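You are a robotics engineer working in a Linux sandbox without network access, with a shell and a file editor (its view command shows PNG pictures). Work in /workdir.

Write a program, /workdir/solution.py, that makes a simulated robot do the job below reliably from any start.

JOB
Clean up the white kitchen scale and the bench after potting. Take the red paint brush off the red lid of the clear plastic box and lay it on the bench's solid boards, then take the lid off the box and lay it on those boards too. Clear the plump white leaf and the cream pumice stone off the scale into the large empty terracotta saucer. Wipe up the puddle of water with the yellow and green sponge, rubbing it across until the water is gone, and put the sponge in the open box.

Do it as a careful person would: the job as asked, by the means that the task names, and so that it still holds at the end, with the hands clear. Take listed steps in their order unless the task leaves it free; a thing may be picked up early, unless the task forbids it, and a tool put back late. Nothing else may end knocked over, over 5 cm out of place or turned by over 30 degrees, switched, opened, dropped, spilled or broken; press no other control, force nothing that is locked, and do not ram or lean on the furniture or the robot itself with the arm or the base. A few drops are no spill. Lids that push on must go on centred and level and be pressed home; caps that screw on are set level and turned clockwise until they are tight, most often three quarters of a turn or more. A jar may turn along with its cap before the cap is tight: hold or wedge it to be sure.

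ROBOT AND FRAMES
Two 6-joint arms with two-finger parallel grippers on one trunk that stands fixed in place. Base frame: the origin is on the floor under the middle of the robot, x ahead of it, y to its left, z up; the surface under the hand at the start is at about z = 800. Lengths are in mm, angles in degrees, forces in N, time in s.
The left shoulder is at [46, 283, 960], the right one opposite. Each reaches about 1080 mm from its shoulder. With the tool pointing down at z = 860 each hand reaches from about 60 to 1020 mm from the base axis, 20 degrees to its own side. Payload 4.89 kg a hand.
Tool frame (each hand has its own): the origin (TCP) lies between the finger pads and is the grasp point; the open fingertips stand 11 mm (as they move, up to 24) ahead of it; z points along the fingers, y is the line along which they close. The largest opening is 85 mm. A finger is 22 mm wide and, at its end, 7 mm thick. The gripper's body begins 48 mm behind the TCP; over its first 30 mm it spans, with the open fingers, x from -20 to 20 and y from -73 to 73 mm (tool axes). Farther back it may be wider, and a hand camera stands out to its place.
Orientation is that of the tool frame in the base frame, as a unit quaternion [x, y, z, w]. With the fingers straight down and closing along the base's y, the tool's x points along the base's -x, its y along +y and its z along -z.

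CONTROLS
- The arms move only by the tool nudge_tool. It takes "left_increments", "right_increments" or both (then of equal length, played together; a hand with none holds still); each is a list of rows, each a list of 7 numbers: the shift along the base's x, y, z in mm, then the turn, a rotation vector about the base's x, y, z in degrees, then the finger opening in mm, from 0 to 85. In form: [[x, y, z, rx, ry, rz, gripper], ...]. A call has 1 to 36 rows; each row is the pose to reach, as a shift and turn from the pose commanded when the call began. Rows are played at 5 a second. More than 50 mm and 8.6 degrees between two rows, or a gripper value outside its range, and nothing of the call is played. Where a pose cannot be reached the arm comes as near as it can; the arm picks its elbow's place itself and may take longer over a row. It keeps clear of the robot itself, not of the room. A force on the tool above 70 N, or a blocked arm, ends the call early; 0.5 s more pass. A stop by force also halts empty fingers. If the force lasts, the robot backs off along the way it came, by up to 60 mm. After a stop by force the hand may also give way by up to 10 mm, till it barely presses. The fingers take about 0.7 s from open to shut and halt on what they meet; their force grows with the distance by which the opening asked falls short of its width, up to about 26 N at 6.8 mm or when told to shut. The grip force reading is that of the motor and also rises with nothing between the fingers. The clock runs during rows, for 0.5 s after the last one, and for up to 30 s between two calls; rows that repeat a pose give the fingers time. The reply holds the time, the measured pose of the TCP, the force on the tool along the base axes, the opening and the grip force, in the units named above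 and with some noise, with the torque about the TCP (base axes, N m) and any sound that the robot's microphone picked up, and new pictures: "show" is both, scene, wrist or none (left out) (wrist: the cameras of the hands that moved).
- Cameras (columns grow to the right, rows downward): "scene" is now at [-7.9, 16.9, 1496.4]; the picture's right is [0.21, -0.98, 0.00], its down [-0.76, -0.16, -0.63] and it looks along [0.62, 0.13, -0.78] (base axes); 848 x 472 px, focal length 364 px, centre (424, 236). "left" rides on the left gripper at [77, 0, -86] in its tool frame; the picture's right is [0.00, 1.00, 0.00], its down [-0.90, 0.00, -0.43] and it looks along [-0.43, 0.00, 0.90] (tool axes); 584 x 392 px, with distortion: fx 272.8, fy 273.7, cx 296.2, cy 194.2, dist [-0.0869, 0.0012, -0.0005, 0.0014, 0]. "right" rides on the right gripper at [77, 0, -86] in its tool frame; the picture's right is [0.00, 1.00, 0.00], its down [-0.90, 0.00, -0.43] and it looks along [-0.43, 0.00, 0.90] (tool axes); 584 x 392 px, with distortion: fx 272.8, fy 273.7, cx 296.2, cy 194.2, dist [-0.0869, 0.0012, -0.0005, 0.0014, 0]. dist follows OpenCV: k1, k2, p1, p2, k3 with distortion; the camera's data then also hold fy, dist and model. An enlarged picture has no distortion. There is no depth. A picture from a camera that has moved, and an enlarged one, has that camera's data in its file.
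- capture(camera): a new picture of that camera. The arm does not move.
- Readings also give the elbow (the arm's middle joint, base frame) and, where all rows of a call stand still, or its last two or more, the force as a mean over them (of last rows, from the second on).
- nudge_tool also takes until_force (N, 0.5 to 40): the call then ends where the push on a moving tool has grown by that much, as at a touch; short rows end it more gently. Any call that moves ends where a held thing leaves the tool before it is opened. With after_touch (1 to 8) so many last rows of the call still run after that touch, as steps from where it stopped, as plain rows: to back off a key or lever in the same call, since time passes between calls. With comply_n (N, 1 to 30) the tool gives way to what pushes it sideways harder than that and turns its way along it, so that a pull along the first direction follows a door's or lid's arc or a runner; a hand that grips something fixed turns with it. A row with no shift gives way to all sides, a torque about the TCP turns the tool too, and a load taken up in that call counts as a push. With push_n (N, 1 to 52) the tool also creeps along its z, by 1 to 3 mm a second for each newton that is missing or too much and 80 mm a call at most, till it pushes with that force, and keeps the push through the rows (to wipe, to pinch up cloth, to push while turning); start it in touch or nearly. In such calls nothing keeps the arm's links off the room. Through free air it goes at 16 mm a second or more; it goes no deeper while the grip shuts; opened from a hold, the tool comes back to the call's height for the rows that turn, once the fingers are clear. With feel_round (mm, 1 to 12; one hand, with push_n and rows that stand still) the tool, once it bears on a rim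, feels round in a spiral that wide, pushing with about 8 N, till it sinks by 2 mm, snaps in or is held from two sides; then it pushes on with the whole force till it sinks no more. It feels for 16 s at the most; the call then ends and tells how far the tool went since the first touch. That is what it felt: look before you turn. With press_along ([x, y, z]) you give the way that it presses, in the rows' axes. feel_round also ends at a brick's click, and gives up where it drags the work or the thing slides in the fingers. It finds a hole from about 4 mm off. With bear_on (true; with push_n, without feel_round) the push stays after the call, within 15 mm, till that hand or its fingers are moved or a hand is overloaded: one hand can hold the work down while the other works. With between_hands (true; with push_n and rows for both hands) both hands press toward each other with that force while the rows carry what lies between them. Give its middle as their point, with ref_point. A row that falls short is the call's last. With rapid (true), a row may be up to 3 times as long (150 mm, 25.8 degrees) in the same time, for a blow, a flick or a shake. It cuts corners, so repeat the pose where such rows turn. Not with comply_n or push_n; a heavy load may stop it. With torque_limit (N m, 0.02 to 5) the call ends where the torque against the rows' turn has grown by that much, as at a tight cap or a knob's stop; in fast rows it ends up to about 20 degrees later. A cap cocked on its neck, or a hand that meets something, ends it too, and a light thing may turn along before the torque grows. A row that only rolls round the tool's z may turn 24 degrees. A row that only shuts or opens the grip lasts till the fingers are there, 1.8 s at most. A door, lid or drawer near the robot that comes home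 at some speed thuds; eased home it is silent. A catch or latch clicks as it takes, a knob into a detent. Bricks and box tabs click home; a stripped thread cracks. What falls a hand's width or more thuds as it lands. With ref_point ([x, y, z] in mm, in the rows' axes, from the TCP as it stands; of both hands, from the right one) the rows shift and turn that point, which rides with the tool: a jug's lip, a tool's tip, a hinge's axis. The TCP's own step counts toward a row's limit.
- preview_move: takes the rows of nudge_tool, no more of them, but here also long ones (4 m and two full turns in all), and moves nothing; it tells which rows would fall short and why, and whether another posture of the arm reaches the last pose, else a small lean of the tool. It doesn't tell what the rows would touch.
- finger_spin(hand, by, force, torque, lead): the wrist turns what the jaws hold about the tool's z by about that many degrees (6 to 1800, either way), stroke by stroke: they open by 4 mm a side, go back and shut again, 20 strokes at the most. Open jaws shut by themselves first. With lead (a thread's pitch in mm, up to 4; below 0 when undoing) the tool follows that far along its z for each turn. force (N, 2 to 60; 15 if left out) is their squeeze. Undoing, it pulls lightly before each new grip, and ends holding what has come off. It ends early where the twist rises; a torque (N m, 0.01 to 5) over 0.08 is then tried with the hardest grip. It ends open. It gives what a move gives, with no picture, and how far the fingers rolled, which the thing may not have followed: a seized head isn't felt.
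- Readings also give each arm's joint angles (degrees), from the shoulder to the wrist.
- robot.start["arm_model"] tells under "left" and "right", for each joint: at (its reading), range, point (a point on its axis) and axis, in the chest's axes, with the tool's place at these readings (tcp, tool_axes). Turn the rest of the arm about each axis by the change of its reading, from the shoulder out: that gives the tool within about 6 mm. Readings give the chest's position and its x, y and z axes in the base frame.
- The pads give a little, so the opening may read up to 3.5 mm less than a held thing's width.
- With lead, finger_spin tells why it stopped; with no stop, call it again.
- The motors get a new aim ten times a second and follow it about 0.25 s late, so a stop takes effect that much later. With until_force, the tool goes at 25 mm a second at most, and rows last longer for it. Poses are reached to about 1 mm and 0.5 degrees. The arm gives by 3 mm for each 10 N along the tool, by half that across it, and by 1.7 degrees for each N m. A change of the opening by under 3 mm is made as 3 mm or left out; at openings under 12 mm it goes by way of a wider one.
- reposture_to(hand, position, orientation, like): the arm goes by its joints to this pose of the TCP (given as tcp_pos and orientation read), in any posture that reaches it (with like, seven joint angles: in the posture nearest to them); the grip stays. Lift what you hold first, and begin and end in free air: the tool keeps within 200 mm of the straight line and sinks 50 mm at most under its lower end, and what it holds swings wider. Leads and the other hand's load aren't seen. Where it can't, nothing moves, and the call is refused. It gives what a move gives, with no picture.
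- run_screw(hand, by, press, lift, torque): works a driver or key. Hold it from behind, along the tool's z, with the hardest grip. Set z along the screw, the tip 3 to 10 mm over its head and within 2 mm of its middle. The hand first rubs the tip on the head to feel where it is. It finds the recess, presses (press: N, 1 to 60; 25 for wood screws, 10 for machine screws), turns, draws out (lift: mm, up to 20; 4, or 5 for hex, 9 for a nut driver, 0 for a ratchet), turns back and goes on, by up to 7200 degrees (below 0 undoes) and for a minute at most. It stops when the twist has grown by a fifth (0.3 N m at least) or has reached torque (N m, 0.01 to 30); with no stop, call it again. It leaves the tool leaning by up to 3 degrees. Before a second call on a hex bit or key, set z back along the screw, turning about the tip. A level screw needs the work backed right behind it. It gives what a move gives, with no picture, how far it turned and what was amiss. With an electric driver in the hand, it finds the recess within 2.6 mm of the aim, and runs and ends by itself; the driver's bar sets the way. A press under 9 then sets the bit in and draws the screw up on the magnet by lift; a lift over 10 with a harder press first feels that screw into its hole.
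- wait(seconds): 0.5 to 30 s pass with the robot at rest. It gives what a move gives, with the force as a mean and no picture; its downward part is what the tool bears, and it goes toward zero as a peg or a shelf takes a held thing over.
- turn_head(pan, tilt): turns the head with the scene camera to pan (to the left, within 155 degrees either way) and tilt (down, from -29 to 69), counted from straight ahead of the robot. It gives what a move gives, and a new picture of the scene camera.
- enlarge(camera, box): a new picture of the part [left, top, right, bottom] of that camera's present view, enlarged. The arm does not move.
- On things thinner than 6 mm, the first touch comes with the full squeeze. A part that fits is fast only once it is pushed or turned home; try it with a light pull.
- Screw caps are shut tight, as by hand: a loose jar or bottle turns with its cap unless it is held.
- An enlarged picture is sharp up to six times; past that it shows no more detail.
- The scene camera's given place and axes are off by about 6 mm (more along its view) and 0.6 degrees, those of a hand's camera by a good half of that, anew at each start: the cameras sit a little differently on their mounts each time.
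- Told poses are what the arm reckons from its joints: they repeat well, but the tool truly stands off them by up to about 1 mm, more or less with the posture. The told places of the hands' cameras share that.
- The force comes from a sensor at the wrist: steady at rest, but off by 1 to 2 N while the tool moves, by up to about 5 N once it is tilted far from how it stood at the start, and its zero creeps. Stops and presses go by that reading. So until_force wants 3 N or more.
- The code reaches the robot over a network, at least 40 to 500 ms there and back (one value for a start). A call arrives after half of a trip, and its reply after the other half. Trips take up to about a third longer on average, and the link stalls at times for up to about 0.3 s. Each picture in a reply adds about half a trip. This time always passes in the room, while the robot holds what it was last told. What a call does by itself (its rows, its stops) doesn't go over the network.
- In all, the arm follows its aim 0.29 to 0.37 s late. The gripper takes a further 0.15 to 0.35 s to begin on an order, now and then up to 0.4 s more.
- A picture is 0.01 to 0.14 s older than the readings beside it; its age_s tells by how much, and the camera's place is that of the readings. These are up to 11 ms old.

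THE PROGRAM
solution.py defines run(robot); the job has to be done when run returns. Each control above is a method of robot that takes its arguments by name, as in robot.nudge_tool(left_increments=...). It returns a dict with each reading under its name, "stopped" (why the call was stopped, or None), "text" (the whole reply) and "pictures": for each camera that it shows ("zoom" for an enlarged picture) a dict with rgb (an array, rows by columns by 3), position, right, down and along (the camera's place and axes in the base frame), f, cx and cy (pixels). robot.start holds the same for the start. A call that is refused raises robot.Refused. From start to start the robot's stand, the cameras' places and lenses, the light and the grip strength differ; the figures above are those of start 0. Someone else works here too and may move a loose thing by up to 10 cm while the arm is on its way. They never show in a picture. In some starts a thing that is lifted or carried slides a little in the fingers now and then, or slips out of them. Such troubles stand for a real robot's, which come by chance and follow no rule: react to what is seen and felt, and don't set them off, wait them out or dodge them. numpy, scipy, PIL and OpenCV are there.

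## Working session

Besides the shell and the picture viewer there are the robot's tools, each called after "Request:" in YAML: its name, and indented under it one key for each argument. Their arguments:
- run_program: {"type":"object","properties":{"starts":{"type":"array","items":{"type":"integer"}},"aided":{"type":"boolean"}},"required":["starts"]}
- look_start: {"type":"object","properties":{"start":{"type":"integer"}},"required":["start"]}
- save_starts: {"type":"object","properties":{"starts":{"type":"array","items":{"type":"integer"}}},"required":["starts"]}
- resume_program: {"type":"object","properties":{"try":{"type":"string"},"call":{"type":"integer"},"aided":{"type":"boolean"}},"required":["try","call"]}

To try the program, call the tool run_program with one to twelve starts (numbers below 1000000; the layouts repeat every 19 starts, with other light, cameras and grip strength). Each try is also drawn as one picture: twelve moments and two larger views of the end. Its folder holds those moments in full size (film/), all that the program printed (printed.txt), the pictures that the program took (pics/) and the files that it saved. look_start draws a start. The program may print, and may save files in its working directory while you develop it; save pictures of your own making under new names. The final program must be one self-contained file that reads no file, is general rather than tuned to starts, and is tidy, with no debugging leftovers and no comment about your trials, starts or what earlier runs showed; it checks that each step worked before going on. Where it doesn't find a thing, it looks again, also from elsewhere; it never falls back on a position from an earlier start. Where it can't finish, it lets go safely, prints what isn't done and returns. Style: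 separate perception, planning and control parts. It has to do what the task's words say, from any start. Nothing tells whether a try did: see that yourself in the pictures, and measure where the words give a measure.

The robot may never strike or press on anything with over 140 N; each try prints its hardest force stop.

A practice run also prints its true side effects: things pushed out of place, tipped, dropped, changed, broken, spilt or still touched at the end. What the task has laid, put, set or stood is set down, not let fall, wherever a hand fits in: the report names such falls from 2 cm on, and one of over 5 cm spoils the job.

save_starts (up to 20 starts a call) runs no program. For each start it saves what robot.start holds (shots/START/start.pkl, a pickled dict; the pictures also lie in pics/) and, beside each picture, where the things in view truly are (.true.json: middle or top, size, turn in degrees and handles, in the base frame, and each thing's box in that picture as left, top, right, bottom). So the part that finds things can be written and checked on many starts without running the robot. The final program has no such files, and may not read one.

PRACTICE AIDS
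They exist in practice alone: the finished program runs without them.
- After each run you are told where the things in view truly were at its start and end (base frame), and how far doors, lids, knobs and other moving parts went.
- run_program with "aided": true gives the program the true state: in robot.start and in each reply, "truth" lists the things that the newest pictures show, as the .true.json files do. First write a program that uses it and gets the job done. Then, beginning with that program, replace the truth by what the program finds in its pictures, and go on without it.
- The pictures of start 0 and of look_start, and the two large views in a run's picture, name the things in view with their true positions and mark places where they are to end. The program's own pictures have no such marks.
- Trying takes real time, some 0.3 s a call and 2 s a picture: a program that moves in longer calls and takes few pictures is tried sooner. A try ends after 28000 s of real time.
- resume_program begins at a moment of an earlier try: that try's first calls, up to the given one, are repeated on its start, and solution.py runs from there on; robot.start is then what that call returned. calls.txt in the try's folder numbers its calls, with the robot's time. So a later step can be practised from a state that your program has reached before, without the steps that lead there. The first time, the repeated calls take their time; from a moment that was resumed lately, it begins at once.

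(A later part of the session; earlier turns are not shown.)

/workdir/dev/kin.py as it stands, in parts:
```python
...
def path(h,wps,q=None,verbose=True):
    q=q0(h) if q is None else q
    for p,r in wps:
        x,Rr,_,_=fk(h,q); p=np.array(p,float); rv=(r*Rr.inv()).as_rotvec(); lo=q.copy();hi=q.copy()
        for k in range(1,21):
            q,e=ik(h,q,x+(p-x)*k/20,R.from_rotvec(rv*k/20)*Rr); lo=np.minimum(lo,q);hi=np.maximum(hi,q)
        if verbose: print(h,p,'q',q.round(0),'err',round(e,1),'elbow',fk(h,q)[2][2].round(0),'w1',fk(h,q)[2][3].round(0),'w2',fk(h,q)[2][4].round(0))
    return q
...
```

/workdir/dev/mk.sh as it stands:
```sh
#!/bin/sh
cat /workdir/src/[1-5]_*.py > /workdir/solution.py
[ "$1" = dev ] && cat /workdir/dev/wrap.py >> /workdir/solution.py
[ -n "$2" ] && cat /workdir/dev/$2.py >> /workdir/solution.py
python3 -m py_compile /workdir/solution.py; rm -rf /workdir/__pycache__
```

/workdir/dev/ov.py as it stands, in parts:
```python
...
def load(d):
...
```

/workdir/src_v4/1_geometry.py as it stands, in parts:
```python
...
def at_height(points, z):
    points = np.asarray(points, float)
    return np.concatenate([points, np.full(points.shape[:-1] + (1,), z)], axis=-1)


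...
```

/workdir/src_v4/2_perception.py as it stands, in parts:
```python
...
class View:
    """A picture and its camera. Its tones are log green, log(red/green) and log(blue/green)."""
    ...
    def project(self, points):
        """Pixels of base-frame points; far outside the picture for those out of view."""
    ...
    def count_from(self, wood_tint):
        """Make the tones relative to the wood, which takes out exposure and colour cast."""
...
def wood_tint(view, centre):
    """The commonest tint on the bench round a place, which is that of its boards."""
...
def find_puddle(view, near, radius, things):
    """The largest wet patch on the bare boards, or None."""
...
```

Request:
resume_program:
  try: "039_start2003"
  call: 72
  aided: true

```text
start 2003: the program ran to its end; ended at 195 s after 25 calls; force stops 0; side effects: sponge was laid on the spill, not wiped over it; picture: runs/046_start2003/film.png
truly, at the start (base frame, mm): paint brush middle [667.0, -215.0, 872.0], turned 11.0 degrees; potting bench top [760.0, -200.0, 800.0], turned -90.0 degrees; cuttings box middle [650.0, -200.0, 830.0], turned 1.0 degrees; cocoon plant leaf middle [691.0, 255.0, 823.0], turned -90.0 degrees; pot saucer middle [890.0, 220.0, 810.0], turned -90.0 degrees; pumice stone middle [692.0, 183.0, 829.0], turned -88.0 degrees; sponge middle [670.0, 0.0, 816.0]; kitchen scale tare button middle [584.0, 165.0, 819.0], slid to -0.0 (shut 0.0, open 2.0); lid middle [650.0, -200.0, 859.0], turned 1.0 degrees; kitchen scale middle [670.0, 220.0, 809.0], turned -90.0 degrees
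truly, at the end (base frame, mm): paint brush middle [662.0, -500.0, 806.0], turned 1.0 degrees; potting bench top [760.0, -200.0, 800.0], turned -90.0 degrees; cuttings box middle [663.0, -198.0, 830.0], turned 0.0 degrees; cocoon plant leaf middle [691.0, 255.0, 823.0], turned -90.0 degrees; pot saucer middle [890.0, 220.0, 810.0], turned -90.0 degrees; pumice stone middle [692.0, 183.0, 829.0], turned -88.0 degrees; sponge middle [655.0, -198.0, 820.0]; lid middle [659.0, -342.0, 813.0], turned 0.0 degrees; kitchen scale tare button middle [584.0, 165.0, 819.0], slid to -0.0 (shut 0.0, open 2.0); kitchen scale middle [670.0, 220.0, 809.0], turned -90.0 degrees; sprung prong of the tweezer spoon middle [676.0, -722.0, 805.0], turned to -0.0 degrees (shut 0.0, open 15.0)
truly, parts that move: kitchen scale tare button slides from 0 (shut) to 2 (open) mm: -0 at the start, -0 to -0 on the way, -0 at the end; sprung prong of the tweezer spoon turns from 0 (shut) to 15 (open) degrees: -0 at the start, -0 to -0 on the way, -0 at the end; label drawer slides from 0 (shut) to 320 (open) mm: 0 at the start, 0 to 0 on the way, 0 at the end; tool drawer slides from 0 (shut) to 320 (open) mm: 0 at the start, 0 to 0 on the way, 0 at the end; cloth drawer slides from 0 (shut) to 320 (open) mm: 0 at the start, 0 to 0 on the way, 0 at the end
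{'pitch': 56} True
```

```bash
cd /workdir && tail -24 runs/046_start2003/log.txt | grep -v preview | cut -c1-140; sh dev/mk.sh dev x_stow; echo 'VARIANT=dict(pitch=45,point=(-38,0))' >> solution.py
```

```text
12 t169 r 15 [ 662. -199.  956.] gap 41.7 gf 3.4 F [-0.4, 0.4, 0.1] 
      true sponge [675.0, -1.0, 872.0] -> [682.0, -199.0, 904.0] None None
13 capture taken
   LOC box [ 651. -198.] yaw 0 z 800 s 0.69 err [-0.1  0. ] 0
14 t171 r 3 [ 642. -199.  954.] gap 41.7 gf 3.6 F [0.0, 0.0, -0.3] 
      true sponge [682.0, -199.0, 904.0] -> [663.0, -199.0, 902.0] None None
15 t177 r 24 [ 642. -199.  892.] gap 42.0 gf 4.0 F [-1.1, 0.2, 1.6] stopped in row 23 (right hand): TOUCH
      true sponge [663.0, -199.0, 902.0] -> [665.0, -199.0, 845.0] None None
16 t180 r 9 [ 673. -198.  899.] gap 41.1 gf 4.5 F [-1.7, 0.6, 2.2] 
      true sponge [665.0, -199.0, 845.0] -> [683.0, -199.0, 848.0] None None
17 t183 r 13 [ 643. -198.  884.] gap 41.1 gf 3.8 F [-1.9, 0.3, 2.8] 
      true sponge [683.0, -199.0, 848.0] -> [668.0, -199.0, 840.0] None None
18 t185 r 3 [ 643. -198.  883.] gap 58.8 gf 1.5 F [-0.6, 0.5, 0.5] 
      true cuttings box [651.0, -198.0, 830.0] -> [663.0, -198.0, 830.0] 0.0 0
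      true sponge [668.0, -199.0, 840.0] -> [672.0, -199.0, 844.0] None None
19 t187 r 3 [ 643. -198.  883.] gap 70.7 gf 0.1 F [-0.4, 0.4, 0.2] 
      true sponge [672.0, -199.0, 844.0] -> [655.0, -198.0, 820.0] None None
20 t189 r 5 [ 643. -198.  933.] gap 70.7 gf 0.0 F [-0.4, 0.4, 0.0] 
22 t190 r 4 [ 651. -198.  990.] gap 85.2 gf 0.0 F [-0.7, 0.7, -0.3] 
23 capture taken
   LOC sponge [ 656. -196.] yaw -3 z 804 s 0.90 err [1. 2.] -3
24 capture taken
   LOC box [ 662. -197.] yaw 0 z 800 s 0.67 err [-1.4  0.5] 0
25 t195 r 9 [ 500. -449. 1099.] gap 85.2 gf 0.0 F [-0.6, 0.6, -0.1] 
```

Request:
resume_program:
  try: "039_start2003"
  call: 72
  aided: true

```text
start 2003: the program ran to its end; ended at 188 s after 23 calls; force stops 0; side effects: sponge was laid on the spill, not wiped over it; picture: runs/047_start2003/film.png
truly, at the start (base frame, mm): paint brush middle [667.0, -215.0, 872.0], turned 11.0 degrees; potting bench top [760.0, -200.0, 800.0], turned -90.0 degrees; cuttings box middle [650.0, -200.0, 830.0], turned 1.0 degrees; cocoon plant leaf middle [691.0, 255.0, 823.0], turned -90.0 degrees; pot saucer middle [890.0, 220.0, 810.0], turned -90.0 degrees; pumice stone middle [692.0, 183.0, 829.0], turned -88.0 degrees; sponge middle [670.0, 0.0, 816.0]; kitchen scale tare button middle [584.0, 165.0, 819.0], slid to -0.0 (shut 0.0, open 2.0); lid middle [650.0, -200.0, 859.0], turned 1.0 degrees; kitchen scale middle [670.0, 220.0, 809.0], turned -90.0 degrees
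truly, at the end (base frame, mm): paint brush middle [662.0, -500.0, 806.0], turned 1.0 degrees; potting bench top [760.0, -200.0, 800.0], turned -90.0 degrees; cuttings box middle [670.0, -198.0, 830.0], turned 0.0 degrees; cocoon plant leaf middle [691.0, 255.0, 823.0], turned -90.0 degrees; pot saucer middle [890.0, 220.0, 810.0], turned -90.0 degrees; pumice stone middle [692.0, 183.0, 829.0], turned -88.0 degrees; sponge middle [671.0, -198.0, 820.0]; kitchen scale tare button middle [584.0, 165.0, 819.0], slid to -0.0 (shut 0.0, open 2.0); lid middle [659.0, -342.0, 813.0], turned 0.0 degrees; kitchen scale middle [670.0, 220.0, 809.0], turned -90.0 degrees; sprung prong of the tweezer spoon middle [676.0, -722.0, 805.0], turned to -0.0 degrees (shut 0.0, open 15.0)
truly, parts that move: kitchen scale tare button slides from 0 (shut) to 2 (open) mm: -0 at the start, -0 to -0 on the way, -0 at the end; tool drawer slides from 0 (shut) to 320 (open) mm: 0 at the start, 0 to 0 on the way, 0 at the end; sprung prong of the tweezer spoon turns from 0 (shut) to 15 (open) degrees: -0 at the start, -0 to -0 on the way, -0 at the end; label drawer slides from 0 (shut) to 320 (open) mm: 0 at the start, 0 to 0 on the way, 0 at the end
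{'pitch': 45, 'point': (-38, 0)} True
```

```bash
cd /workdir && tail -24 runs/047_start2003/log.txt | grep -v preview | cut -c1-140; sh dev/mk.sh dev x_stow; echo 'VARIANT=dict(pitch=22)' >> solution.py
```

```text
8 t158 r 2 [614.  -0. 872.] gap 85.2 gf 0.1 F [-0.6, -0.4, 1.6] 
9 t161 r 9 [614.  -0. 828.] gap 84.8 gf 0.2 F [-0.1, -0.9, 1.5] 
10 t163 r 3 [614.  -0. 828.] gap 40.8 gf 2.4 F [-1.8, -0.2, 4.0] 
11 t165 r 6 [614.  -0. 888.] gap 40.5 gf 2.3 F [-0.2, -0.3, 0.9] 
      true sponge [674.0, 0.0, 816.0] -> [674.0, 0.0, 863.0] None None
12 t168 r 15 [ 662. -199.  955.] gap 40.5 gf 1.8 F [-0.3, 0.5, 0.0] 
      true sponge [674.0, 0.0, 863.0] -> [697.0, -198.0, 902.0] None None
13 capture taken
   LOC box [ 651. -198.] yaw -0 z 800 s 0.68 err [-0.2  0.3] -0
14 t171 r 3 [ 643. -198.  953.] gap 40.5 gf 2.2 F [0.0, 0.3, -0.2] 
      true sponge [697.0, -198.0, 902.0] -> [674.0, -198.0, 896.0] None None
15 t176 r 24 [ 643. -198.  883.] gap 40.5 gf 1.9 F [-1.1, 0.6, 0.7] 
      true cuttings box [651.0, -198.0, 830.0] -> [670.0, -198.0, 830.0] 0.0 0
      true sponge [674.0, -198.0, 896.0] -> [684.0, -198.0, 837.0] None None
16 t178 r 3 [ 643. -198.  883.] gap 58.5 gf 0.9 F [-0.9, 0.6, 0.3] 
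17 t180 r 3 [ 643. -198.  883.] gap 70.4 gf 0.0 F [-0.9, 0.5, 0.3] 
      true sponge [683.0, -198.0, 839.0] -> [671.0, -198.0, 820.0] None None
18 t182 r 5 [ 643. -198.  933.] gap 70.4 gf 0.1 F [-0.5, 0.7, 0.1] 
20 t183 r 4 [ 651. -198.  990.] gap 85.2 gf 0.0 F [-0.6, 0.3, -0.2] 
21 capture taken
   LOC sponge [ 672. -196.] yaw -2 z 804 s 0.90 err [1.  1.9] -2
22 capture taken
   LOC box [ 669. -198.] yaw -0 z 800 s 0.70 err [-1.2  0.3] -0
23 t188 r 9 [ 500. -450. 1099.] gap 85.2 gf 0.1 F [-0.1, 0.2, 0.1] 
```

Request:
resume_program:
  try: "039_start2003"
  call: 72
  aided: true

```text
start 2003: the program ran to its end; ended at 187 s after 23 calls; force stops 0; side effects: sponge was laid on the spill, not wiped over it; picture: runs/048_start2003/film.png
truly, at the start (base frame, mm): paint brush middle [667.0, -215.0, 872.0], turned 11.0 degrees; potting bench top [760.0, -200.0, 800.0], turned -90.0 degrees; cuttings box middle [650.0, -200.0, 830.0], turned 1.0 degrees; cocoon plant leaf middle [691.0, 255.0, 823.0], turned -90.0 degrees; pot saucer middle [890.0, 220.0, 810.0], turned -90.0 degrees; pumice stone middle [692.0, 183.0, 829.0], turned -88.0 degrees; sponge middle [670.0, 0.0, 816.0]; kitchen scale tare button middle [584.0, 165.0, 819.0], slid to -0.0 (shut 0.0, open 2.0); lid middle [650.0, -200.0, 859.0], turned 1.0 degrees; kitchen scale middle [670.0, 220.0, 809.0], turned -90.0 degrees
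truly, at the end (base frame, mm): paint brush middle [662.0, -500.0, 806.0], turned 1.0 degrees; potting bench top [760.0, -200.0, 800.0], turned -90.0 degrees; cuttings box middle [652.0, -198.0, 830.0], turned 0.0 degrees; cocoon plant leaf middle [691.0, 255.0, 823.0], turned -90.0 degrees; pot saucer middle [890.0, 220.0, 810.0], turned -90.0 degrees; pumice stone middle [692.0, 183.0, 829.0], turned -88.0 degrees; sponge middle [658.0, -199.0, 820.0]; kitchen scale tare button middle [584.0, 165.0, 819.0], slid to -0.0 (shut 0.0, open 2.0); lid middle [659.0, -342.0, 813.0], turned 0.0 degrees; kitchen scale middle [670.0, 220.0, 809.0], turned -90.0 degrees; sprung prong of the tweezer spoon middle [676.0, -722.0, 805.0], turned to -0.0 degrees (shut 0.0, open 15.0)
truly, parts that move: kitchen scale tare button slides from 0 (shut) to 2 (open) mm: -0 at the start, -0 to -0 on the way, -0 at the end; tool drawer slides from 0 (shut) to 320 (open) mm: 0 at the start, 0 to 0 on the way, 0 at the end; sprung prong of the tweezer spoon turns from 0 (shut) to 15 (open) degrees: -0 at the start, -0 to -0 on the way, -0 at the end; label drawer slides from 0 (shut) to 320 (open) mm: 0 at the start, 0 to 0 on the way, 0 at the end
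{'pitch': 22} True
```

```bash
cd /workdir && tail -24 runs/048_start2003/log.txt | grep -v preview | cut -c1-140
```

```text
   LOC sponge [670.   1.] yaw -1 z 800 s 0.91 err [-0.1  0.6] -1
8 t156 r 2 [637.   1. 878.] gap 84.8 gf 0.0 F [-0.7, -0.1, 1.1] 
9 t159 r 9 [637.   1. 833.] gap 85.2 gf 0.0 F [-0.3, -0.2, 0.9] 
10 t161 r 3 [636.   2. 835.] gap 41.7 gf 6.2 F [-1.7, -0.2, 4.4] 
11 t164 r 6 [637.   1. 892.] gap 41.7 gf 4.7 F [-0.5, -0.2, 0.5] 
      true sponge [671.0, 1.0, 816.0] -> [673.0, 1.0, 868.0] None None
12 t167 r 15 [ 662. -198.  955.] gap 41.1 gf 4.0 F [-0.3, 0.6, -0.5] 
      true sponge [673.0, 1.0, 868.0] -> [687.0, -198.0, 919.0] None None
13 capture taken
   LOC box [ 651. -198.] yaw -0 z 800 s 0.70 err [-0.1  0.4] -0
14 t170 r 3 [ 644. -197.  953.] gap 41.1 gf 4.6 F [0.0, 0.3, -0.2] 
      true sponge [687.0, -198.0, 919.0] -> [668.0, -197.0, 917.0] None None
15 t175 r 24 [ 644. -198.  884.] gap 41.1 gf 4.2 F [-1.2, 0.3, 0.6] 
      true sponge [668.0, -197.0, 917.0] -> [669.0, -198.0, 850.0] None None
16 t178 r 3 [ 644. -198.  884.] gap 58.5 gf 0.1 F [-0.7, 0.3, 0.3] 
      true sponge [669.0, -198.0, 850.0] -> [658.0, -199.0, 820.0] None None
17 t179 r 3 [ 644. -198.  884.] gap 70.4 gf 0.0 F [-0.8, 0.3, 0.2] 
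18 t181 r 5 [ 643. -198.  933.] gap 70.7 gf 0.2 F [-0.4, 0.1, -0.5] 
20 t183 r 4 [ 652. -198.  990.] gap 85.2 gf 0.1 F [-0.6, 0.3, -0.2] 
21 capture taken
   LOC sponge [ 659. -197.] yaw -1 z 804 s 0.90 err [1.  2.4] -1
22 capture taken
   LOC box [ 651. -197.] yaw 0 z 800 s 0.70 err [-0.7  0.9] 0
23 t187 r 9 [ 500. -450. 1100.] gap 85.2 gf 0.0 F [0.1, 0.3, -0.1] 
```

```bash
cd /workdir && sh dev/mk.sh && cp solution.py solution_clean_v5.py && grep -c "" solution.py && grep -n "open(\|pickle\|truth\|_log" solution.py; awk 'length>100' solution.py | wc -l; python3 -m pyflakes solution.py 2>&1 | head
```

```text
1444
0
python3.13: No module named pyflakes
```

Request:
run_program:
  starts: [2006,2007,2008,2009,2010,2011,2012,2013,2014,2015,2016,2017]
  aided: false

```text
start 2006: the program ran to its end; ended at 322 s after 192 calls; force stops 0; side effects: none; picture: runs/049_start2006/film.png
truly, at the start (base frame, mm): paint brush middle [717.0, -265.0, 872.0], turned 11.0 degrees; potting bench top [810.0, -250.0, 800.0], turned -90.0 degrees; cuttings box middle [700.0, -250.0, 830.0], turned 1.0 degrees; cocoon plant leaf middle [741.0, 205.0, 823.0], turned -90.0 degrees; pot saucer middle [940.0, 170.0, 810.0], turned -90.0 degrees; pumice stone middle [742.0, 133.0, 829.0], turned -88.0 degrees; sponge middle [720.0, -50.0, 816.0]; kitchen scale tare button middle [634.0, 115.0, 819.0], slid to -0.0 (shut 0.0, open 2.0); lid middle [700.0, -250.0, 859.0], turned 1.0 degrees; kitchen scale middle [720.0, 170.0, 809.0], turned -90.0 degrees
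truly, at the end (base frame, mm): paint brush middle [711.0, -550.0, 806.0], turned 1.0 degrees; potting bench top [810.0, -250.0, 800.0], turned -90.0 degrees; cuttings box middle [701.0, -249.0, 830.0], turned 0.0 degrees; cocoon plant leaf middle [960.0, 170.0, 810.0], turned 1.0 degrees; pot saucer middle [940.0, 170.0, 810.0], turned -90.0 degrees; pumice stone middle [917.0, 171.0, 816.0], turned -88.0 degrees; sponge middle [695.0, -249.0, 820.0]; lid middle [710.0, -392.0, 813.0], turned 0.0 degrees; kitchen scale tare button middle [634.0, 115.0, 819.0], slid to -0.0 (shut 0.0, open 2.0); kitchen scale middle [720.0, 170.0, 809.0], turned -90.0 degrees
truly, parts that move: kitchen scale tare button slides from 0 (shut) to 2 (open) mm: -0 at the start, -0 to -0 on the way, -0 at the end; label drawer slides from 0 (shut) to 320 (open) mm: 0 at the start, 0 to 0 on the way, 0 at the end; tool drawer slides from 0 (shut) to 320 (open) mm: 0 at the start, 0 to 0 on the way, 0 at the end; sprung prong of the tweezer spoon turns from 0 (shut) to 15 (open) degrees: -0 at the start, -0 to -0 on the way, -0 at the end; cloth drawer slides from 0 (shut) to 320 (open) mm: 0 at the start, 0 to 0 on the way, 0 at the end
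The job is done.

start 2007: the program ran to its end; ended at 357 s after 183 calls; force stops 0; side effects: none; picture: runs/049_start2007/film.png
truly, at the start (base frame, mm): paint brush middle [667.0, -215.0, 872.0], turned 11.0 degrees; potting bench top [760.0, -200.0, 800.0], turned -90.0 degrees; cuttings box middle [650.0, -200.0, 830.0], turned 1.0 degrees; cocoon plant leaf middle [691.0, 255.0, 823.0], turned -90.0 degrees; pot saucer middle [890.0, 220.0, 810.0], turned -90.0 degrees; pumice stone middle [692.0, 183.0, 829.0], turned -88.0 degrees; sponge middle [670.0, 0.0, 816.0]; kitchen scale tare button middle [584.0, 165.0, 819.0], slid to -0.0 (shut 0.0, open 2.0); kitchen scale middle [670.0, 220.0, 809.0], turned -90.0 degrees; lid middle [650.0, -200.0, 859.0], turned 1.0 degrees; lid middle [900.0, 355.0, 894.0], turned -90.0 degrees; label drawer middle [717.0, 338.0, 705.0], slid to 0.0 (shut 0.0, open 320.0)
truly, at the end (base frame, mm): paint brush middle [661.0, -500.0, 806.0], turned 0.0 degrees; potting bench top [760.0, -200.0, 800.0], turned -90.0 degrees; cuttings box middle [651.0, -199.0, 830.0], turned 0.0 degrees; cocoon plant leaf middle [908.0, 219.0, 810.0], turned 0.0 degrees; pot saucer middle [890.0, 220.0, 810.0], turned -90.0 degrees; pumice stone middle [867.0, 222.0, 816.0], turned -88.0 degrees; sponge middle [646.0, -199.0, 820.0]; kitchen scale tare button middle [584.0, 165.0, 819.0], slid to -0.0 (shut 0.0, open 2.0); lid middle [658.0, -343.0, 813.0], turned 0.0 degrees; kitchen scale middle [670.0, 220.0, 809.0], turned -90.0 degrees; sprung prong of the tweezer spoon middle [676.0, -722.0, 805.0], turned to -0.0 degrees (shut 0.0, open 15.0)
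truly, parts that move: kitchen scale tare button slides from 0 (shut) to 2 (open) mm: -0 at the start, -0 to -0 on the way, -0 at the end; label drawer slides from 0 (shut) to 320 (open) mm: 0 at the start, 0 to 0 on the way, 0 at the end; sprung prong of the tweezer spoon turns from 0 (shut) to 15 (open) degrees: -0 at the start, -0 to -0 on the way, -0 at the end; tool drawer slides from 0 (shut) to 320 (open) mm: 0 at the start, 0 to 0 on the way, 0 at the end; cloth drawer slides from 0 (shut) to 320 (open) mm: 0 at the start, 0 to 0 on the way, 0 at the end
The job is done.

start 2008: the program ran to its end; ended at 336 s after 183 calls; force stops 0; side effects: none; picture: runs/049_start2008/film.png
truly, at the start (base frame, mm): paint brush middle [667.0, -265.0, 872.0], turned 11.0 degrees; potting bench top [760.0, -250.0, 800.0], turned -90.0 degrees; cuttings box middle [650.0, -250.0, 830.0], turned 1.0 degrees; cocoon plant leaf middle [691.0, 205.0, 823.0], turned -90.0 degrees; pot saucer middle [890.0, 170.0, 810.0], turned -90.0 degrees; pumice stone middle [692.0, 133.0, 829.0], turned -88.0 degrees; sponge middle [670.0, -50.0, 816.0]; lid middle [650.0, -250.0, 859.0], turned 1.0 degrees; shrivelled leaf middle [843.0, -482.0, 803.0], turned -55.0 degrees; kitchen scale tare button middle [584.0, 115.0, 819.0], slid to -0.0 (shut 0.0, open 2.0); kitchen scale middle [670.0, 170.0, 809.0], turned -90.0 degrees; cream glazed pot middle [875.0, -635.0, 858.0], turned -90.0 degrees; tool drawer middle [716.0, -250.0, 705.0], slid to 0.0 (shut 0.0, open 320.0)
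truly, at the end (base frame, mm): paint brush middle [661.0, -550.0, 806.0], turned 0.0 degrees; potting bench top [760.0, -250.0, 800.0], turned -90.0 degrees; cuttings box middle [652.0, -249.0, 830.0], turned 1.0 degrees; cocoon plant leaf middle [908.0, 172.0, 810.0], turned -1.0 degrees; pot saucer middle [890.0, 170.0, 810.0], turned -90.0 degrees; pumice stone middle [867.0, 169.0, 816.0], turned -90.0 degrees; sponge middle [646.0, -249.0, 820.0]; lid middle [658.0, -392.0, 813.0], turned 0.0 degrees; kitchen scale tare button middle [584.0, 115.0, 819.0], slid to -0.0 (shut 0.0, open 2.0); kitchen scale middle [670.0, 170.0, 809.0], turned -90.0 degrees
truly, parts that move: kitchen scale tare button slides from 0 (shut) to 2 (open) mm: -0 at the start, -0 to -0 on the way, -0 at the end; tool drawer slides from 0 (shut) to 320 (open) mm: 0 at the start, 0 to 0 on the way, 0 at the end; label drawer slides from 0 (shut) to 320 (open) mm: 0 at the start, 0 to 0 on the way, 0 at the end; sprung prong of the tweezer spoon turns from 0 (shut) to 15 (open) degrees: -0 at the start, -0 to -0 on the way, -0 at the end; cloth drawer slides from 0 (shut) to 320 (open) mm: 0 at the start, 0 to 0 on the way, 0 at the end
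The job is done.

start 2009: the program ran to its end; ended at 322 s after 190 calls; force stops 0; side effects: none; picture: runs/049_start2009/film.png
truly, at the start (base frame, mm): paint brush middle [667.0, -315.0, 872.0], turned 11.0 degrees; potting bench top [760.0, -300.0, 800.0], turned -90.0 degrees; cuttings box middle [650.0, -300.0, 830.0], turned 1.0 degrees; cocoon plant leaf middle [691.0, 155.0, 823.0], turned -90.0 degrees; pot saucer middle [890.0, 120.0, 810.0], turned -90.0 degrees; pumice stone middle [692.0, 83.0, 829.0], turned -88.0 degrees; sponge middle [670.0, -100.0, 816.0]; kitchen scale tare button middle [584.0, 65.0, 819.0], slid to -0.0 (shut 0.0, open 2.0); lid middle [650.0, -300.0, 859.0], turned 1.0 degrees; kitchen scale middle [670.0, 120.0, 809.0], turned -90.0 degrees; lid middle [900.0, 255.0, 894.0], turned -90.0 degrees; label drawer middle [717.0, 238.0, 705.0], slid to 0.0 (shut 0.0, open 320.0)
truly, at the end (base frame, mm): paint brush middle [663.0, -601.0, 806.0], turned 1.0 degrees; potting bench top [760.0, -300.0, 800.0], turned -90.0 degrees; cuttings box middle [651.0, -299.0, 830.0], turned 0.0 degrees; cocoon plant leaf middle [912.0, 120.0, 810.0], turned -1.0 degrees; pot saucer middle [890.0, 120.0, 810.0], turned -90.0 degrees; pumice stone middle [866.0, 120.0, 816.0], turned -88.0 degrees; sponge middle [643.0, -299.0, 820.0]; lid middle [661.0, -441.0, 813.0], turned 0.0 degrees; kitchen scale tare button middle [584.0, 65.0, 819.0], slid to -0.0 (shut 0.0, open 2.0); kitchen scale middle [670.0, 120.0, 809.0], turned -90.0 degrees
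truly, parts that move: kitchen scale tare button slides from 0 (shut) to 2 (open) mm: -0 at the start, -0 to -0 on the way, -0 at the end; label drawer slides from 0 (shut) to 320 (open) mm: 0 at the start, 0 to 0 on the way, 0 at the end; tool drawer slides from 0 (shut) to 320 (open) mm: 0 at the start, 0 to 0 on the way, 0 at the end; sprung prong of the tweezer spoon turns from 0 (shut) to 15 (open) degrees: -0 at the start, -0 to -0 on the way, -0 at the end; cloth drawer slides from 0 (shut) to 320 (open) mm: 0 at the start, 0 to 0 on the way, 0 at the end
The job is done.

start 2010: the program ran to its end; ended at 348 s after 192 calls; force stops 0; side effects: none; picture: runs/049_start2010/film.png
truly, at the start (base frame, mm): paint brush middle [717.0, -265.0, 872.0], turned 11.0 degrees; potting bench top [810.0, -250.0, 800.0], turned -90.0 degrees; cuttings box middle [700.0, -250.0, 830.0], turned 1.0 degrees; cocoon plant leaf middle [741.0, 205.0, 823.0], turned -90.0 degrees; pot saucer middle [940.0, 170.0, 810.0], turned -90.0 degrees; pumice stone middle [742.0, 133.0, 829.0], turned -88.0 degrees; sponge middle [720.0, -50.0, 816.0]; kitchen scale tare button middle [634.0, 115.0, 819.0], slid to -0.0 (shut 0.0, open 2.0); kitchen scale middle [720.0, 170.0, 809.0], turned -90.0 degrees; lid middle [700.0, -250.0, 859.0], turned 1.0 degrees
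truly, at the end (base frame, mm): paint brush middle [712.0, -550.0, 806.0], turned 0.0 degrees; potting bench top [810.0, -250.0, 800.0], turned -90.0 degrees; cuttings box middle [700.0, -250.0, 830.0], turned 1.0 degrees; cocoon plant leaf middle [958.0, 170.0, 810.0], turned -1.0 degrees; pot saucer middle [940.0, 170.0, 810.0], turned -90.0 degrees; pumice stone middle [916.0, 171.0, 816.0], turned -88.0 degrees; sponge middle [692.0, -250.0, 820.0]; lid middle [709.0, -392.0, 813.0], turned 0.0 degrees; kitchen scale tare button middle [634.0, 115.0, 819.0], slid to -0.0 (shut 0.0, open 2.0); kitchen scale middle [720.0, 170.0, 809.0], turned -90.0 degrees
truly, parts that move: kitchen scale tare button slides from 0 (shut) to 2 (open) mm: -0 at the start, -0 to -0 on the way, -0 at the end; label drawer slides from 0 (shut) to 320 (open) mm: 0 at the start, 0 to 0 on the way, 0 at the end; tool drawer slides from 0 (shut) to 320 (open) mm: 0 at the start, 0 to 0 on the way, 0 at the end; sprung prong of the tweezer spoon turns from 0 (shut) to 15 (open) degrees: -0 at the start, -0 to -0 on the way, -0 at the end; cloth drawer slides from 0 (shut) to 320 (open) mm: 0 at the start, 0 to 0 on the way, 0 at the end
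The job is done.

start 2011: the program ran to its end; ended at 321 s after 190 calls; force stops 0; side effects: none; picture: runs/049_start2011/film.png
truly, at the start (base frame, mm): paint brush middle [667.0, -315.0, 872.0], turned 11.0 degrees; potting bench top [760.0, -300.0, 800.0], turned -90.0 degrees; cuttings box middle [650.0, -300.0, 830.0], turned 1.0 degrees; cocoon plant leaf middle [691.0, 155.0, 823.0], turned -90.0 degrees; pot saucer middle [890.0, 120.0, 810.0], turned -90.0 degrees; pumice stone middle [692.0, 83.0, 829.0], turned -88.0 degrees; sponge middle [670.0, -100.0, 816.0]; lid middle [650.0, -300.0, 859.0], turned 1.0 degrees; kitchen scale tare button middle [584.0, 65.0, 819.0], slid to -0.0 (shut 0.0, open 2.0); kitchen scale middle [670.0, 120.0, 809.0], turned -90.0 degrees; shrivelled leaf middle [843.0, -532.0, 803.0], turned -55.0 degrees; tool drawer middle [716.0, -300.0, 705.0], slid to 0.0 (shut 0.0, open 320.0); lid middle [900.0, 255.0, 894.0], turned -90.0 degrees; cream glazed pot middle [875.0, -685.0, 858.0], turned -90.0 degrees
truly, at the end (base frame, mm): paint brush middle [661.0, -600.0, 806.0], turned 0.0 degrees; potting bench top [760.0, -300.0, 800.0], turned -90.0 degrees; cuttings box middle [655.0, -299.0, 830.0], turned 0.0 degrees; cocoon plant leaf middle [911.0, 119.0, 810.0], turned -1.0 degrees; pot saucer middle [890.0, 120.0, 810.0], turned -90.0 degrees; pumice stone middle [867.0, 123.0, 816.0], turned -89.0 degrees; sponge middle [652.0, -298.0, 820.0]; lid middle [658.0, -442.0, 813.0], turned -1.0 degrees; kitchen scale tare button middle [584.0, 65.0, 819.0], slid to -0.0 (shut 0.0, open 2.0); kitchen scale middle [670.0, 120.0, 809.0], turned -90.0 degrees
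truly, parts that move: kitchen scale tare button slides from 0 (shut) to 2 (open) mm: -0 at the start, -0 to -0 on the way, -0 at the end; tool drawer slides from 0 (shut) to 320 (open) mm: 0 at the start, 0 to 0 on the way, 0 at the end; label drawer slides from 0 (shut) to 320 (open) mm: 0 at the start, 0 to 0 on the way, 0 at the end; sprung prong of the tweezer spoon turns from 0 (shut) to 15 (open) degrees: -0 at the start, -0 to -0 on the way, -0 at the end; cloth drawer slides from 0 (shut) to 320 (open) mm: 0 at the start, 0 to 0 on the way, 0 at the end
The job is done.

start 2012: the program ran to its end; ended at 358 s after 191 calls; force stops 0; side effects: none; picture: runs/049_start2012/film.png
truly, at the start (base frame, mm): paint brush middle [717.0, -265.0, 872.0], turned 11.0 degrees; cuttings box middle [700.0, -250.0, 830.0], turned 1.0 degrees; cocoon plant leaf middle [741.0, 205.0, 823.0], turned -90.0 degrees; pot saucer middle [940.0, 170.0, 810.0], turned -90.0 degrees; pumice stone middle [742.0, 133.0, 829.0], turned -88.0 degrees; sponge middle [720.0, -50.0, 816.0]; lid middle [700.0, -250.0, 859.0], turned 1.0 degrees; kitchen scale tare button middle [634.0, 115.0, 819.0], slid to -0.0 (shut 0.0, open 2.0); kitchen scale middle [720.0, 170.0, 809.0], turned -90.0 degrees
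truly, at the end (base frame, mm): paint brush middle [713.0, -548.0, 806.0], turned 0.0 degrees; potting bench top [810.0, -250.0, 800.0], turned -90.0 degrees; cuttings box middle [701.0, -250.0, 830.0], turned 1.0 degrees; cocoon plant leaf middle [960.0, 170.0, 810.0], turned 0.0 degrees; pot saucer middle [940.0, 170.0, 810.0], turned -90.0 degrees; pumice stone middle [916.0, 172.0, 816.0], turned -92.0 degrees; sponge middle [694.0, -250.0, 820.0]; lid middle [708.0, -392.0, 813.0], turned 0.0 degrees; kitchen scale tare button middle [634.0, 115.0, 819.0], slid to -0.0 (shut 0.0, open 2.0); kitchen scale middle [720.0, 170.0, 809.0], turned -90.0 degrees
truly, parts that move: kitchen scale tare button slides from 0 (shut) to 2 (open) mm: -0 at the start, -0 to -0 on the way, -0 at the end; label drawer slides from 0 (shut) to 320 (open) mm: 0 at the start, 0 to 0 on the way, 0 at the end; tool drawer slides from 0 (shut) to 320 (open) mm: 0 at the start, 0 to 0 on the way, 0 at the end; sprung prong of the tweezer spoon turns from 0 (shut) to 15 (open) degrees: -0 at the start, -0 to -0 on the way, -0 at the end; cloth drawer slides from 0 (shut) to 320 (open) mm: 0 at the start, 0 to 0 on the way, 0 at the end
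The job is done.

start 2013: the program ran to its end; ended at 332 s after 192 calls; force stops 0; side effects: none; picture: runs/049_start2013/film.png
truly, at the start (base frame, mm): paint brush middle [717.0, -265.0, 872.0], turned 11.0 degrees; potting bench top [810.0, -250.0, 800.0], turned -90.0 degrees; cuttings box middle [700.0, -250.0, 830.0], turned 1.0 degrees; cocoon plant leaf middle [741.0, 205.0, 823.0], turned -90.0 degrees; pot saucer middle [940.0, 170.0, 810.0], turned -90.0 degrees; pumice stone middle [742.0, 133.0, 829.0], turned -88.0 degrees; sponge middle [720.0, -50.0, 816.0]; kitchen scale tare button middle [634.0, 115.0, 819.0], slid to -0.0 (shut 0.0, open 2.0); kitchen scale middle [720.0, 170.0, 809.0], turned -90.0 degrees; lid middle [700.0, -250.0, 859.0], turned 1.0 degrees
truly, at the end (base frame, mm): paint brush middle [712.0, -550.0, 806.0], turned 1.0 degrees; potting bench top [810.0, -250.0, 800.0], turned -90.0 degrees; cuttings box middle [702.0, -250.0, 830.0], turned 1.0 degrees; cocoon plant leaf middle [960.0, 169.0, 810.0], turned -1.0 degrees; pot saucer middle [940.0, 170.0, 810.0], turned -90.0 degrees; pumice stone middle [919.0, 175.0, 816.0], turned -97.0 degrees; sponge middle [695.0, -250.0, 820.0]; lid middle [709.0, -392.0, 813.0], turned 0.0 degrees; kitchen scale tare button middle [634.0, 115.0, 819.0], slid to -0.0 (shut 0.0, open 2.0); kitchen scale middle [720.0, 170.0, 809.0], turned -90.0 degrees
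truly, parts that move: kitchen scale tare button slides from 0 (shut) to 2 (open) mm: -0 at the start, -0 to -0 on the way, -0 at the end; label drawer slides from 0 (shut) to 320 (open) mm: 0 at the start, 0 to 0 on the way, 0 at the end; tool drawer slides from 0 (shut) to 320 (open) mm: 0 at the start, 0 to 0 on the way, 0 at the end; sprung prong of the tweezer spoon turns from 0 (shut) to 15 (open) degrees: -0 at the start, -0 to -0 on the way, -0 at the end; cloth drawer slides from 0 (shut) to 320 (open) mm: 0 at the start, 0 to 0 on the way, 0 at the end
The job is done.

start 2014: the program ran to its end; ended at 368 s after 182 calls; force stops 0; side effects: none; picture: runs/049_start2014/film.png
truly, at the start (base frame, mm): paint brush middle [667.0, -215.0, 872.0], turned 11.0 degrees; potting bench top [760.0, -200.0, 800.0], turned -90.0 degrees; cuttings box middle [650.0, -200.0, 830.0], turned 1.0 degrees; cocoon plant leaf middle [691.0, 255.0, 823.0], turned -90.0 degrees; pot saucer middle [890.0, 220.0, 810.0], turned -90.0 degrees; pumice stone middle [692.0, 183.0, 829.0], turned -88.0 degrees; sponge middle [670.0, 0.0, 816.0]; lid middle [650.0, -200.0, 859.0], turned 1.0 degrees; kitchen scale tare button middle [584.0, 165.0, 819.0], slid to -0.0 (shut 0.0, open 2.0); kitchen scale middle [670.0, 220.0, 809.0], turned -90.0 degrees
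truly, at the end (base frame, mm): paint brush middle [662.0, -501.0, 806.0], turned 0.0 degrees; potting bench top [760.0, -200.0, 800.0], turned -90.0 degrees; cuttings box middle [650.0, -200.0, 830.0], turned 1.0 degrees; cocoon plant leaf middle [912.0, 219.0, 810.0], turned 0.0 degrees; pot saucer middle [890.0, 220.0, 810.0], turned -90.0 degrees; pumice stone middle [866.0, 222.0, 816.0], turned -89.0 degrees; sponge middle [642.0, -199.0, 820.0]; lid middle [659.0, -342.0, 813.0], turned 0.0 degrees; kitchen scale tare button middle [584.0, 165.0, 819.0], slid to -0.0 (shut 0.0, open 2.0); kitchen scale middle [670.0, 220.0, 809.0], turned -90.0 degrees; sprung prong of the tweezer spoon middle [676.0, -722.0, 805.0], turned to -0.0 degrees (shut 0.0, open 15.0)
truly, parts that move: kitchen scale tare button slides from 0 (shut) to 2 (open) mm: -0 at the start, -0 to -0 on the way, -0 at the end; sprung prong of the tweezer spoon turns from 0 (shut) to 15 (open) degrees: -0 at the start, -0 to -0 on the way, -0 at the end; label drawer slides from 0 (shut) to 320 (open) mm: 0 at the start, 0 to 0 on the way, 0 at the end; tool drawer slides from 0 (shut) to 320 (open) mm: 0 at the start, 0 to 0 on the way, 0 at the end; cloth drawer slides from 0 (shut) to 320 (open) mm: 0 at the start, 0 to 0 on the way, 0 at the end
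The job is done.

start 2015: the program ran to its end; ended at 355 s after 183 calls; force stops 0; side effects: none; picture: runs/049_start2015/film.png
truly, at the start (base frame, mm): paint brush middle [667.0, -265.0, 872.0], turned 11.0 degrees; potting bench top [760.0, -250.0, 800.0], turned -90.0 degrees; cuttings box middle [650.0, -250.0, 830.0], turned 1.0 degrees; cocoon plant leaf middle [691.0, 205.0, 823.0], turned -90.0 degrees; pot saucer middle [890.0, 170.0, 810.0], turned -90.0 degrees; pumice stone middle [692.0, 133.0, 829.0], turned -88.0 degrees; sponge middle [670.0, -50.0, 816.0]; kitchen scale tare button middle [584.0, 115.0, 819.0], slid to -0.0 (shut 0.0, open 2.0); kitchen scale middle [670.0, 170.0, 809.0], turned -90.0 degrees; lid middle [650.0, -250.0, 859.0], turned 1.0 degrees; lid middle [900.0, 305.0, 894.0], turned -90.0 degrees; label drawer middle [717.0, 288.0, 705.0], slid to 0.0 (shut 0.0, open 320.0); cream glazed pot middle [875.0, -635.0, 858.0], turned -90.0 degrees
truly, at the end (base frame, mm): paint brush middle [661.0, -550.0, 806.0], turned 1.0 degrees; potting bench top [760.0, -250.0, 800.0], turned -90.0 degrees; cuttings box middle [653.0, -249.0, 830.0], turned 0.0 degrees; cocoon plant leaf middle [902.0, 170.0, 810.0], turned 0.0 degrees; pot saucer middle [890.0, 170.0, 810.0], turned -90.0 degrees; pumice stone middle [866.0, 171.0, 816.0], turned -89.0 degrees; sponge middle [647.0, -249.0, 820.0]; lid middle [659.0, -391.0, 813.0], turned -1.0 degrees; kitchen scale tare button middle [584.0, 115.0, 819.0], slid to -0.0 (shut 0.0, open 2.0); kitchen scale middle [670.0, 170.0, 809.0], turned -90.0 degrees
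truly, parts that move: kitchen scale tare button slides from 0 (shut) to 2 (open) mm: -0 at the start, -0 to -0 on the way, -0 at the end; label drawer slides from 0 (shut) to 320 (open) mm: 0 at the start, 0 to 0 on the way, 0 at the end; tool drawer slides from 0 (shut) to 320 (open) mm: 0 at the start, 0 to 0 on the way, 0 at the end; sprung prong of the tweezer spoon turns from 0 (shut) to 15 (open) degrees: -0 at the start, -0 to -0 on the way, -0 at the end; cloth drawer slides from 0 (shut) to 320 (open) mm: 0 at the start, 0 to 0 on the way, 0 at the end
The job is done.

start 2016: the program ran to its end; ended at 365 s after 190 calls; force stops 0; side effects: none; picture: runs/049_start2016/film.png
truly, at the start (base frame, mm): paint brush middle [667.0, -315.0, 872.0], turned 11.0 degrees; cuttings box middle [650.0, -300.0, 830.0], turned 1.0 degrees; cocoon plant leaf middle [691.0, 155.0, 823.0], turned -90.0 degrees; pot saucer middle [890.0, 120.0, 810.0], turned -90.0 degrees; pumice stone middle [692.0, 83.0, 829.0], turned -88.0 degrees; sponge middle [670.0, -100.0, 816.0]; lid middle [650.0, -300.0, 859.0], turned 1.0 degrees; kitchen scale tare button middle [584.0, 65.0, 819.0], slid to -0.0 (shut 0.0, open 2.0); kitchen scale middle [670.0, 120.0, 809.0], turned -90.0 degrees; tool drawer middle [716.0, -300.0, 705.0], slid to 0.0 (shut 0.0, open 320.0)
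truly, at the end (base frame, mm): paint brush middle [660.0, -600.0, 806.0], turned 0.0 degrees; potting bench top [760.0, -300.0, 800.0], turned -90.0 degrees; cuttings box middle [654.0, -299.0, 830.0], turned 1.0 degrees; cocoon plant leaf middle [908.0, 120.0, 810.0], turned 0.0 degrees; pot saucer middle [890.0, 120.0, 810.0], turned -90.0 degrees; pumice stone middle [866.0, 121.0, 816.0], turned -88.0 degrees; sponge middle [647.0, -299.0, 820.0]; lid middle [658.0, -442.0, 813.0], turned 1.0 degrees; kitchen scale tare button middle [584.0, 65.0, 819.0], slid to -0.0 (shut 0.0, open 2.0); kitchen scale middle [670.0, 120.0, 809.0], turned -90.0 degrees
truly, parts that move: kitchen scale tare button slides from 0 (shut) to 2 (open) mm: -0 at the start, -0 to -0 on the way, -0 at the end; tool drawer slides from 0 (shut) to 320 (open) mm: 0 at the start, 0 to 0 on the way, 0 at the end; label drawer slides from 0 (shut) to 320 (open) mm: 0 at the start, 0 to 0 on the way, 0 at the end; sprung prong of the tweezer spoon turns from 0 (shut) to 15 (open) degrees: -0 at the start, -0 to -0 on the way, -0 at the end; cloth drawer slides from 0 (shut) to 320 (open) mm: 0 at the start, 0 to 0 on the way, 0 at the end
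The job is done.

start 2017: the program ran to its end; ended at 375 s after 192 calls; force stops 0; side effects: none; picture: runs/049_start2017/film.png
truly, at the start (base frame, mm): paint brush middle [717.0, -265.0, 872.0], turned 11.0 degrees; potting bench top [810.0, -250.0, 800.0], turned -90.0 degrees; cuttings box middle [700.0, -250.0, 830.0], turned 1.0 degrees; cocoon plant leaf middle [741.0, 205.0, 823.0], turned -90.0 degrees; pot saucer middle [940.0, 170.0, 810.0], turned -90.0 degrees; pumice stone middle [742.0, 133.0, 829.0], turned -88.0 degrees; sponge middle [720.0, -50.0, 816.0]; lid middle [700.0, -250.0, 859.0], turned 1.0 degrees; kitchen scale tare button middle [634.0, 115.0, 819.0], slid to -0.0 (shut 0.0, open 2.0); kitchen scale middle [720.0, 170.0, 809.0], turned -90.0 degrees; lid middle [950.0, 305.0, 894.0], turned -90.0 degrees; tool drawer middle [766.0, -250.0, 705.0], slid to 0.0 (shut 0.0, open 320.0); label drawer middle [767.0, 288.0, 705.0], slid to 0.0 (shut 0.0, open 320.0)
truly, at the end (base frame, mm): paint brush middle [711.0, -549.0, 806.0], turned 0.0 degrees; potting bench top [810.0, -250.0, 800.0], turned -90.0 degrees; cuttings box middle [703.0, -249.0, 830.0], turned 0.0 degrees; cocoon plant leaf middle [959.0, 170.0, 810.0], turned 0.0 degrees; pot saucer middle [940.0, 170.0, 810.0], turned -90.0 degrees; pumice stone middle [917.0, 170.0, 816.0], turned -89.0 degrees; sponge middle [695.0, -249.0, 820.0]; lid middle [710.0, -392.0, 813.0], turned 0.0 degrees; kitchen scale tare button middle [634.0, 115.0, 819.0], slid to -0.0 (shut 0.0, open 2.0); kitchen scale middle [720.0, 170.0, 809.0], turned -90.0 degrees
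truly, parts that move: kitchen scale tare button slides from 0 (shut) to 2 (open) mm: -0 at the start, -0 to -0 on the way, -0 at the end; tool drawer slides from 0 (shut) to 320 (open) mm: 0 at the start, 0 to 0 on the way, 0 at the end; label drawer slides from 0 (shut) to 320 (open) mm: 0 at the start, 0 to 0 on the way, 0 at the end; sprung prong of the tweezer spoon turns from 0 (shut) to 15 (open) degrees: -0 at the start, -0 to -0 on the way, -0 at the end; cloth drawer slides from 0 (shut) to 320 (open) mm: 0 at the start, 0 to 0 on the way, 0 at the end
The job is done.
```

```bash
cd /workdir && cat > dev/water.py <<'E'
import sys,glob,json,os,numpy as np,cv2
from PIL import Image
sys.path.insert(0,'/workdir'); import solution_clean_v5 as S
def plan(p,c):
    d=json.load(open(p[:-4]+'.json')); d['rgb']=np.array(Image.open(p).convert('RGB')); v=S.View(d)
    t=np.arange(-90,90,1.0); xy=np.dstack([c[0]-t[:,None]+0*t,c[1]-t+0*t[:,None]])
    return cv2.remap(d['rgb'],v.project(S.at_height(xy,800)).astype(np.float32),None,cv2.INTER_LINEAR)
tiles=[]
for r in sys.argv[2:]:
    ps=sorted(glob.glob(r+'/pics/*_*.png')); last=max(i for i,p in enumerate(ps) if p.endswith('left.png')); ps=ps[last+1:]
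    d=json.load(open(ps[0][:-4]+'.json')); e,a=np.array(d['position']),np.array(d['along']); 
    d['rgb']=np.array(Image.open(ps[0]).convert('RGB')); v=S.View(d); v.count_from(S.wood_tint(v,e[:2]+[80,0]))
    c=S.find_puddle(v,(e+a*(800-e[2])/a[2])[:2],130,[]).xy
    t=np.vstack([plan(ps[0],c),plan(ps[-4],c),plan(ps[-3],c)]).copy()
    cv2.putText(t,r.split('start')[1],(2,14),0,0.5,(255,0,0),1); tiles.append(t)
while len(tiles)%6: tiles.append(tiles[0]*0)
Image.fromarray(np.vstack([np.hstack(tiles[i:i+6]) for i in range(0,len(tiles),6)])).save(sys.argv[1])
E
python3 dev/water.py viz/water.png runs/049_start20*; rm -rf __pycache__
```

```text
(no output)
```

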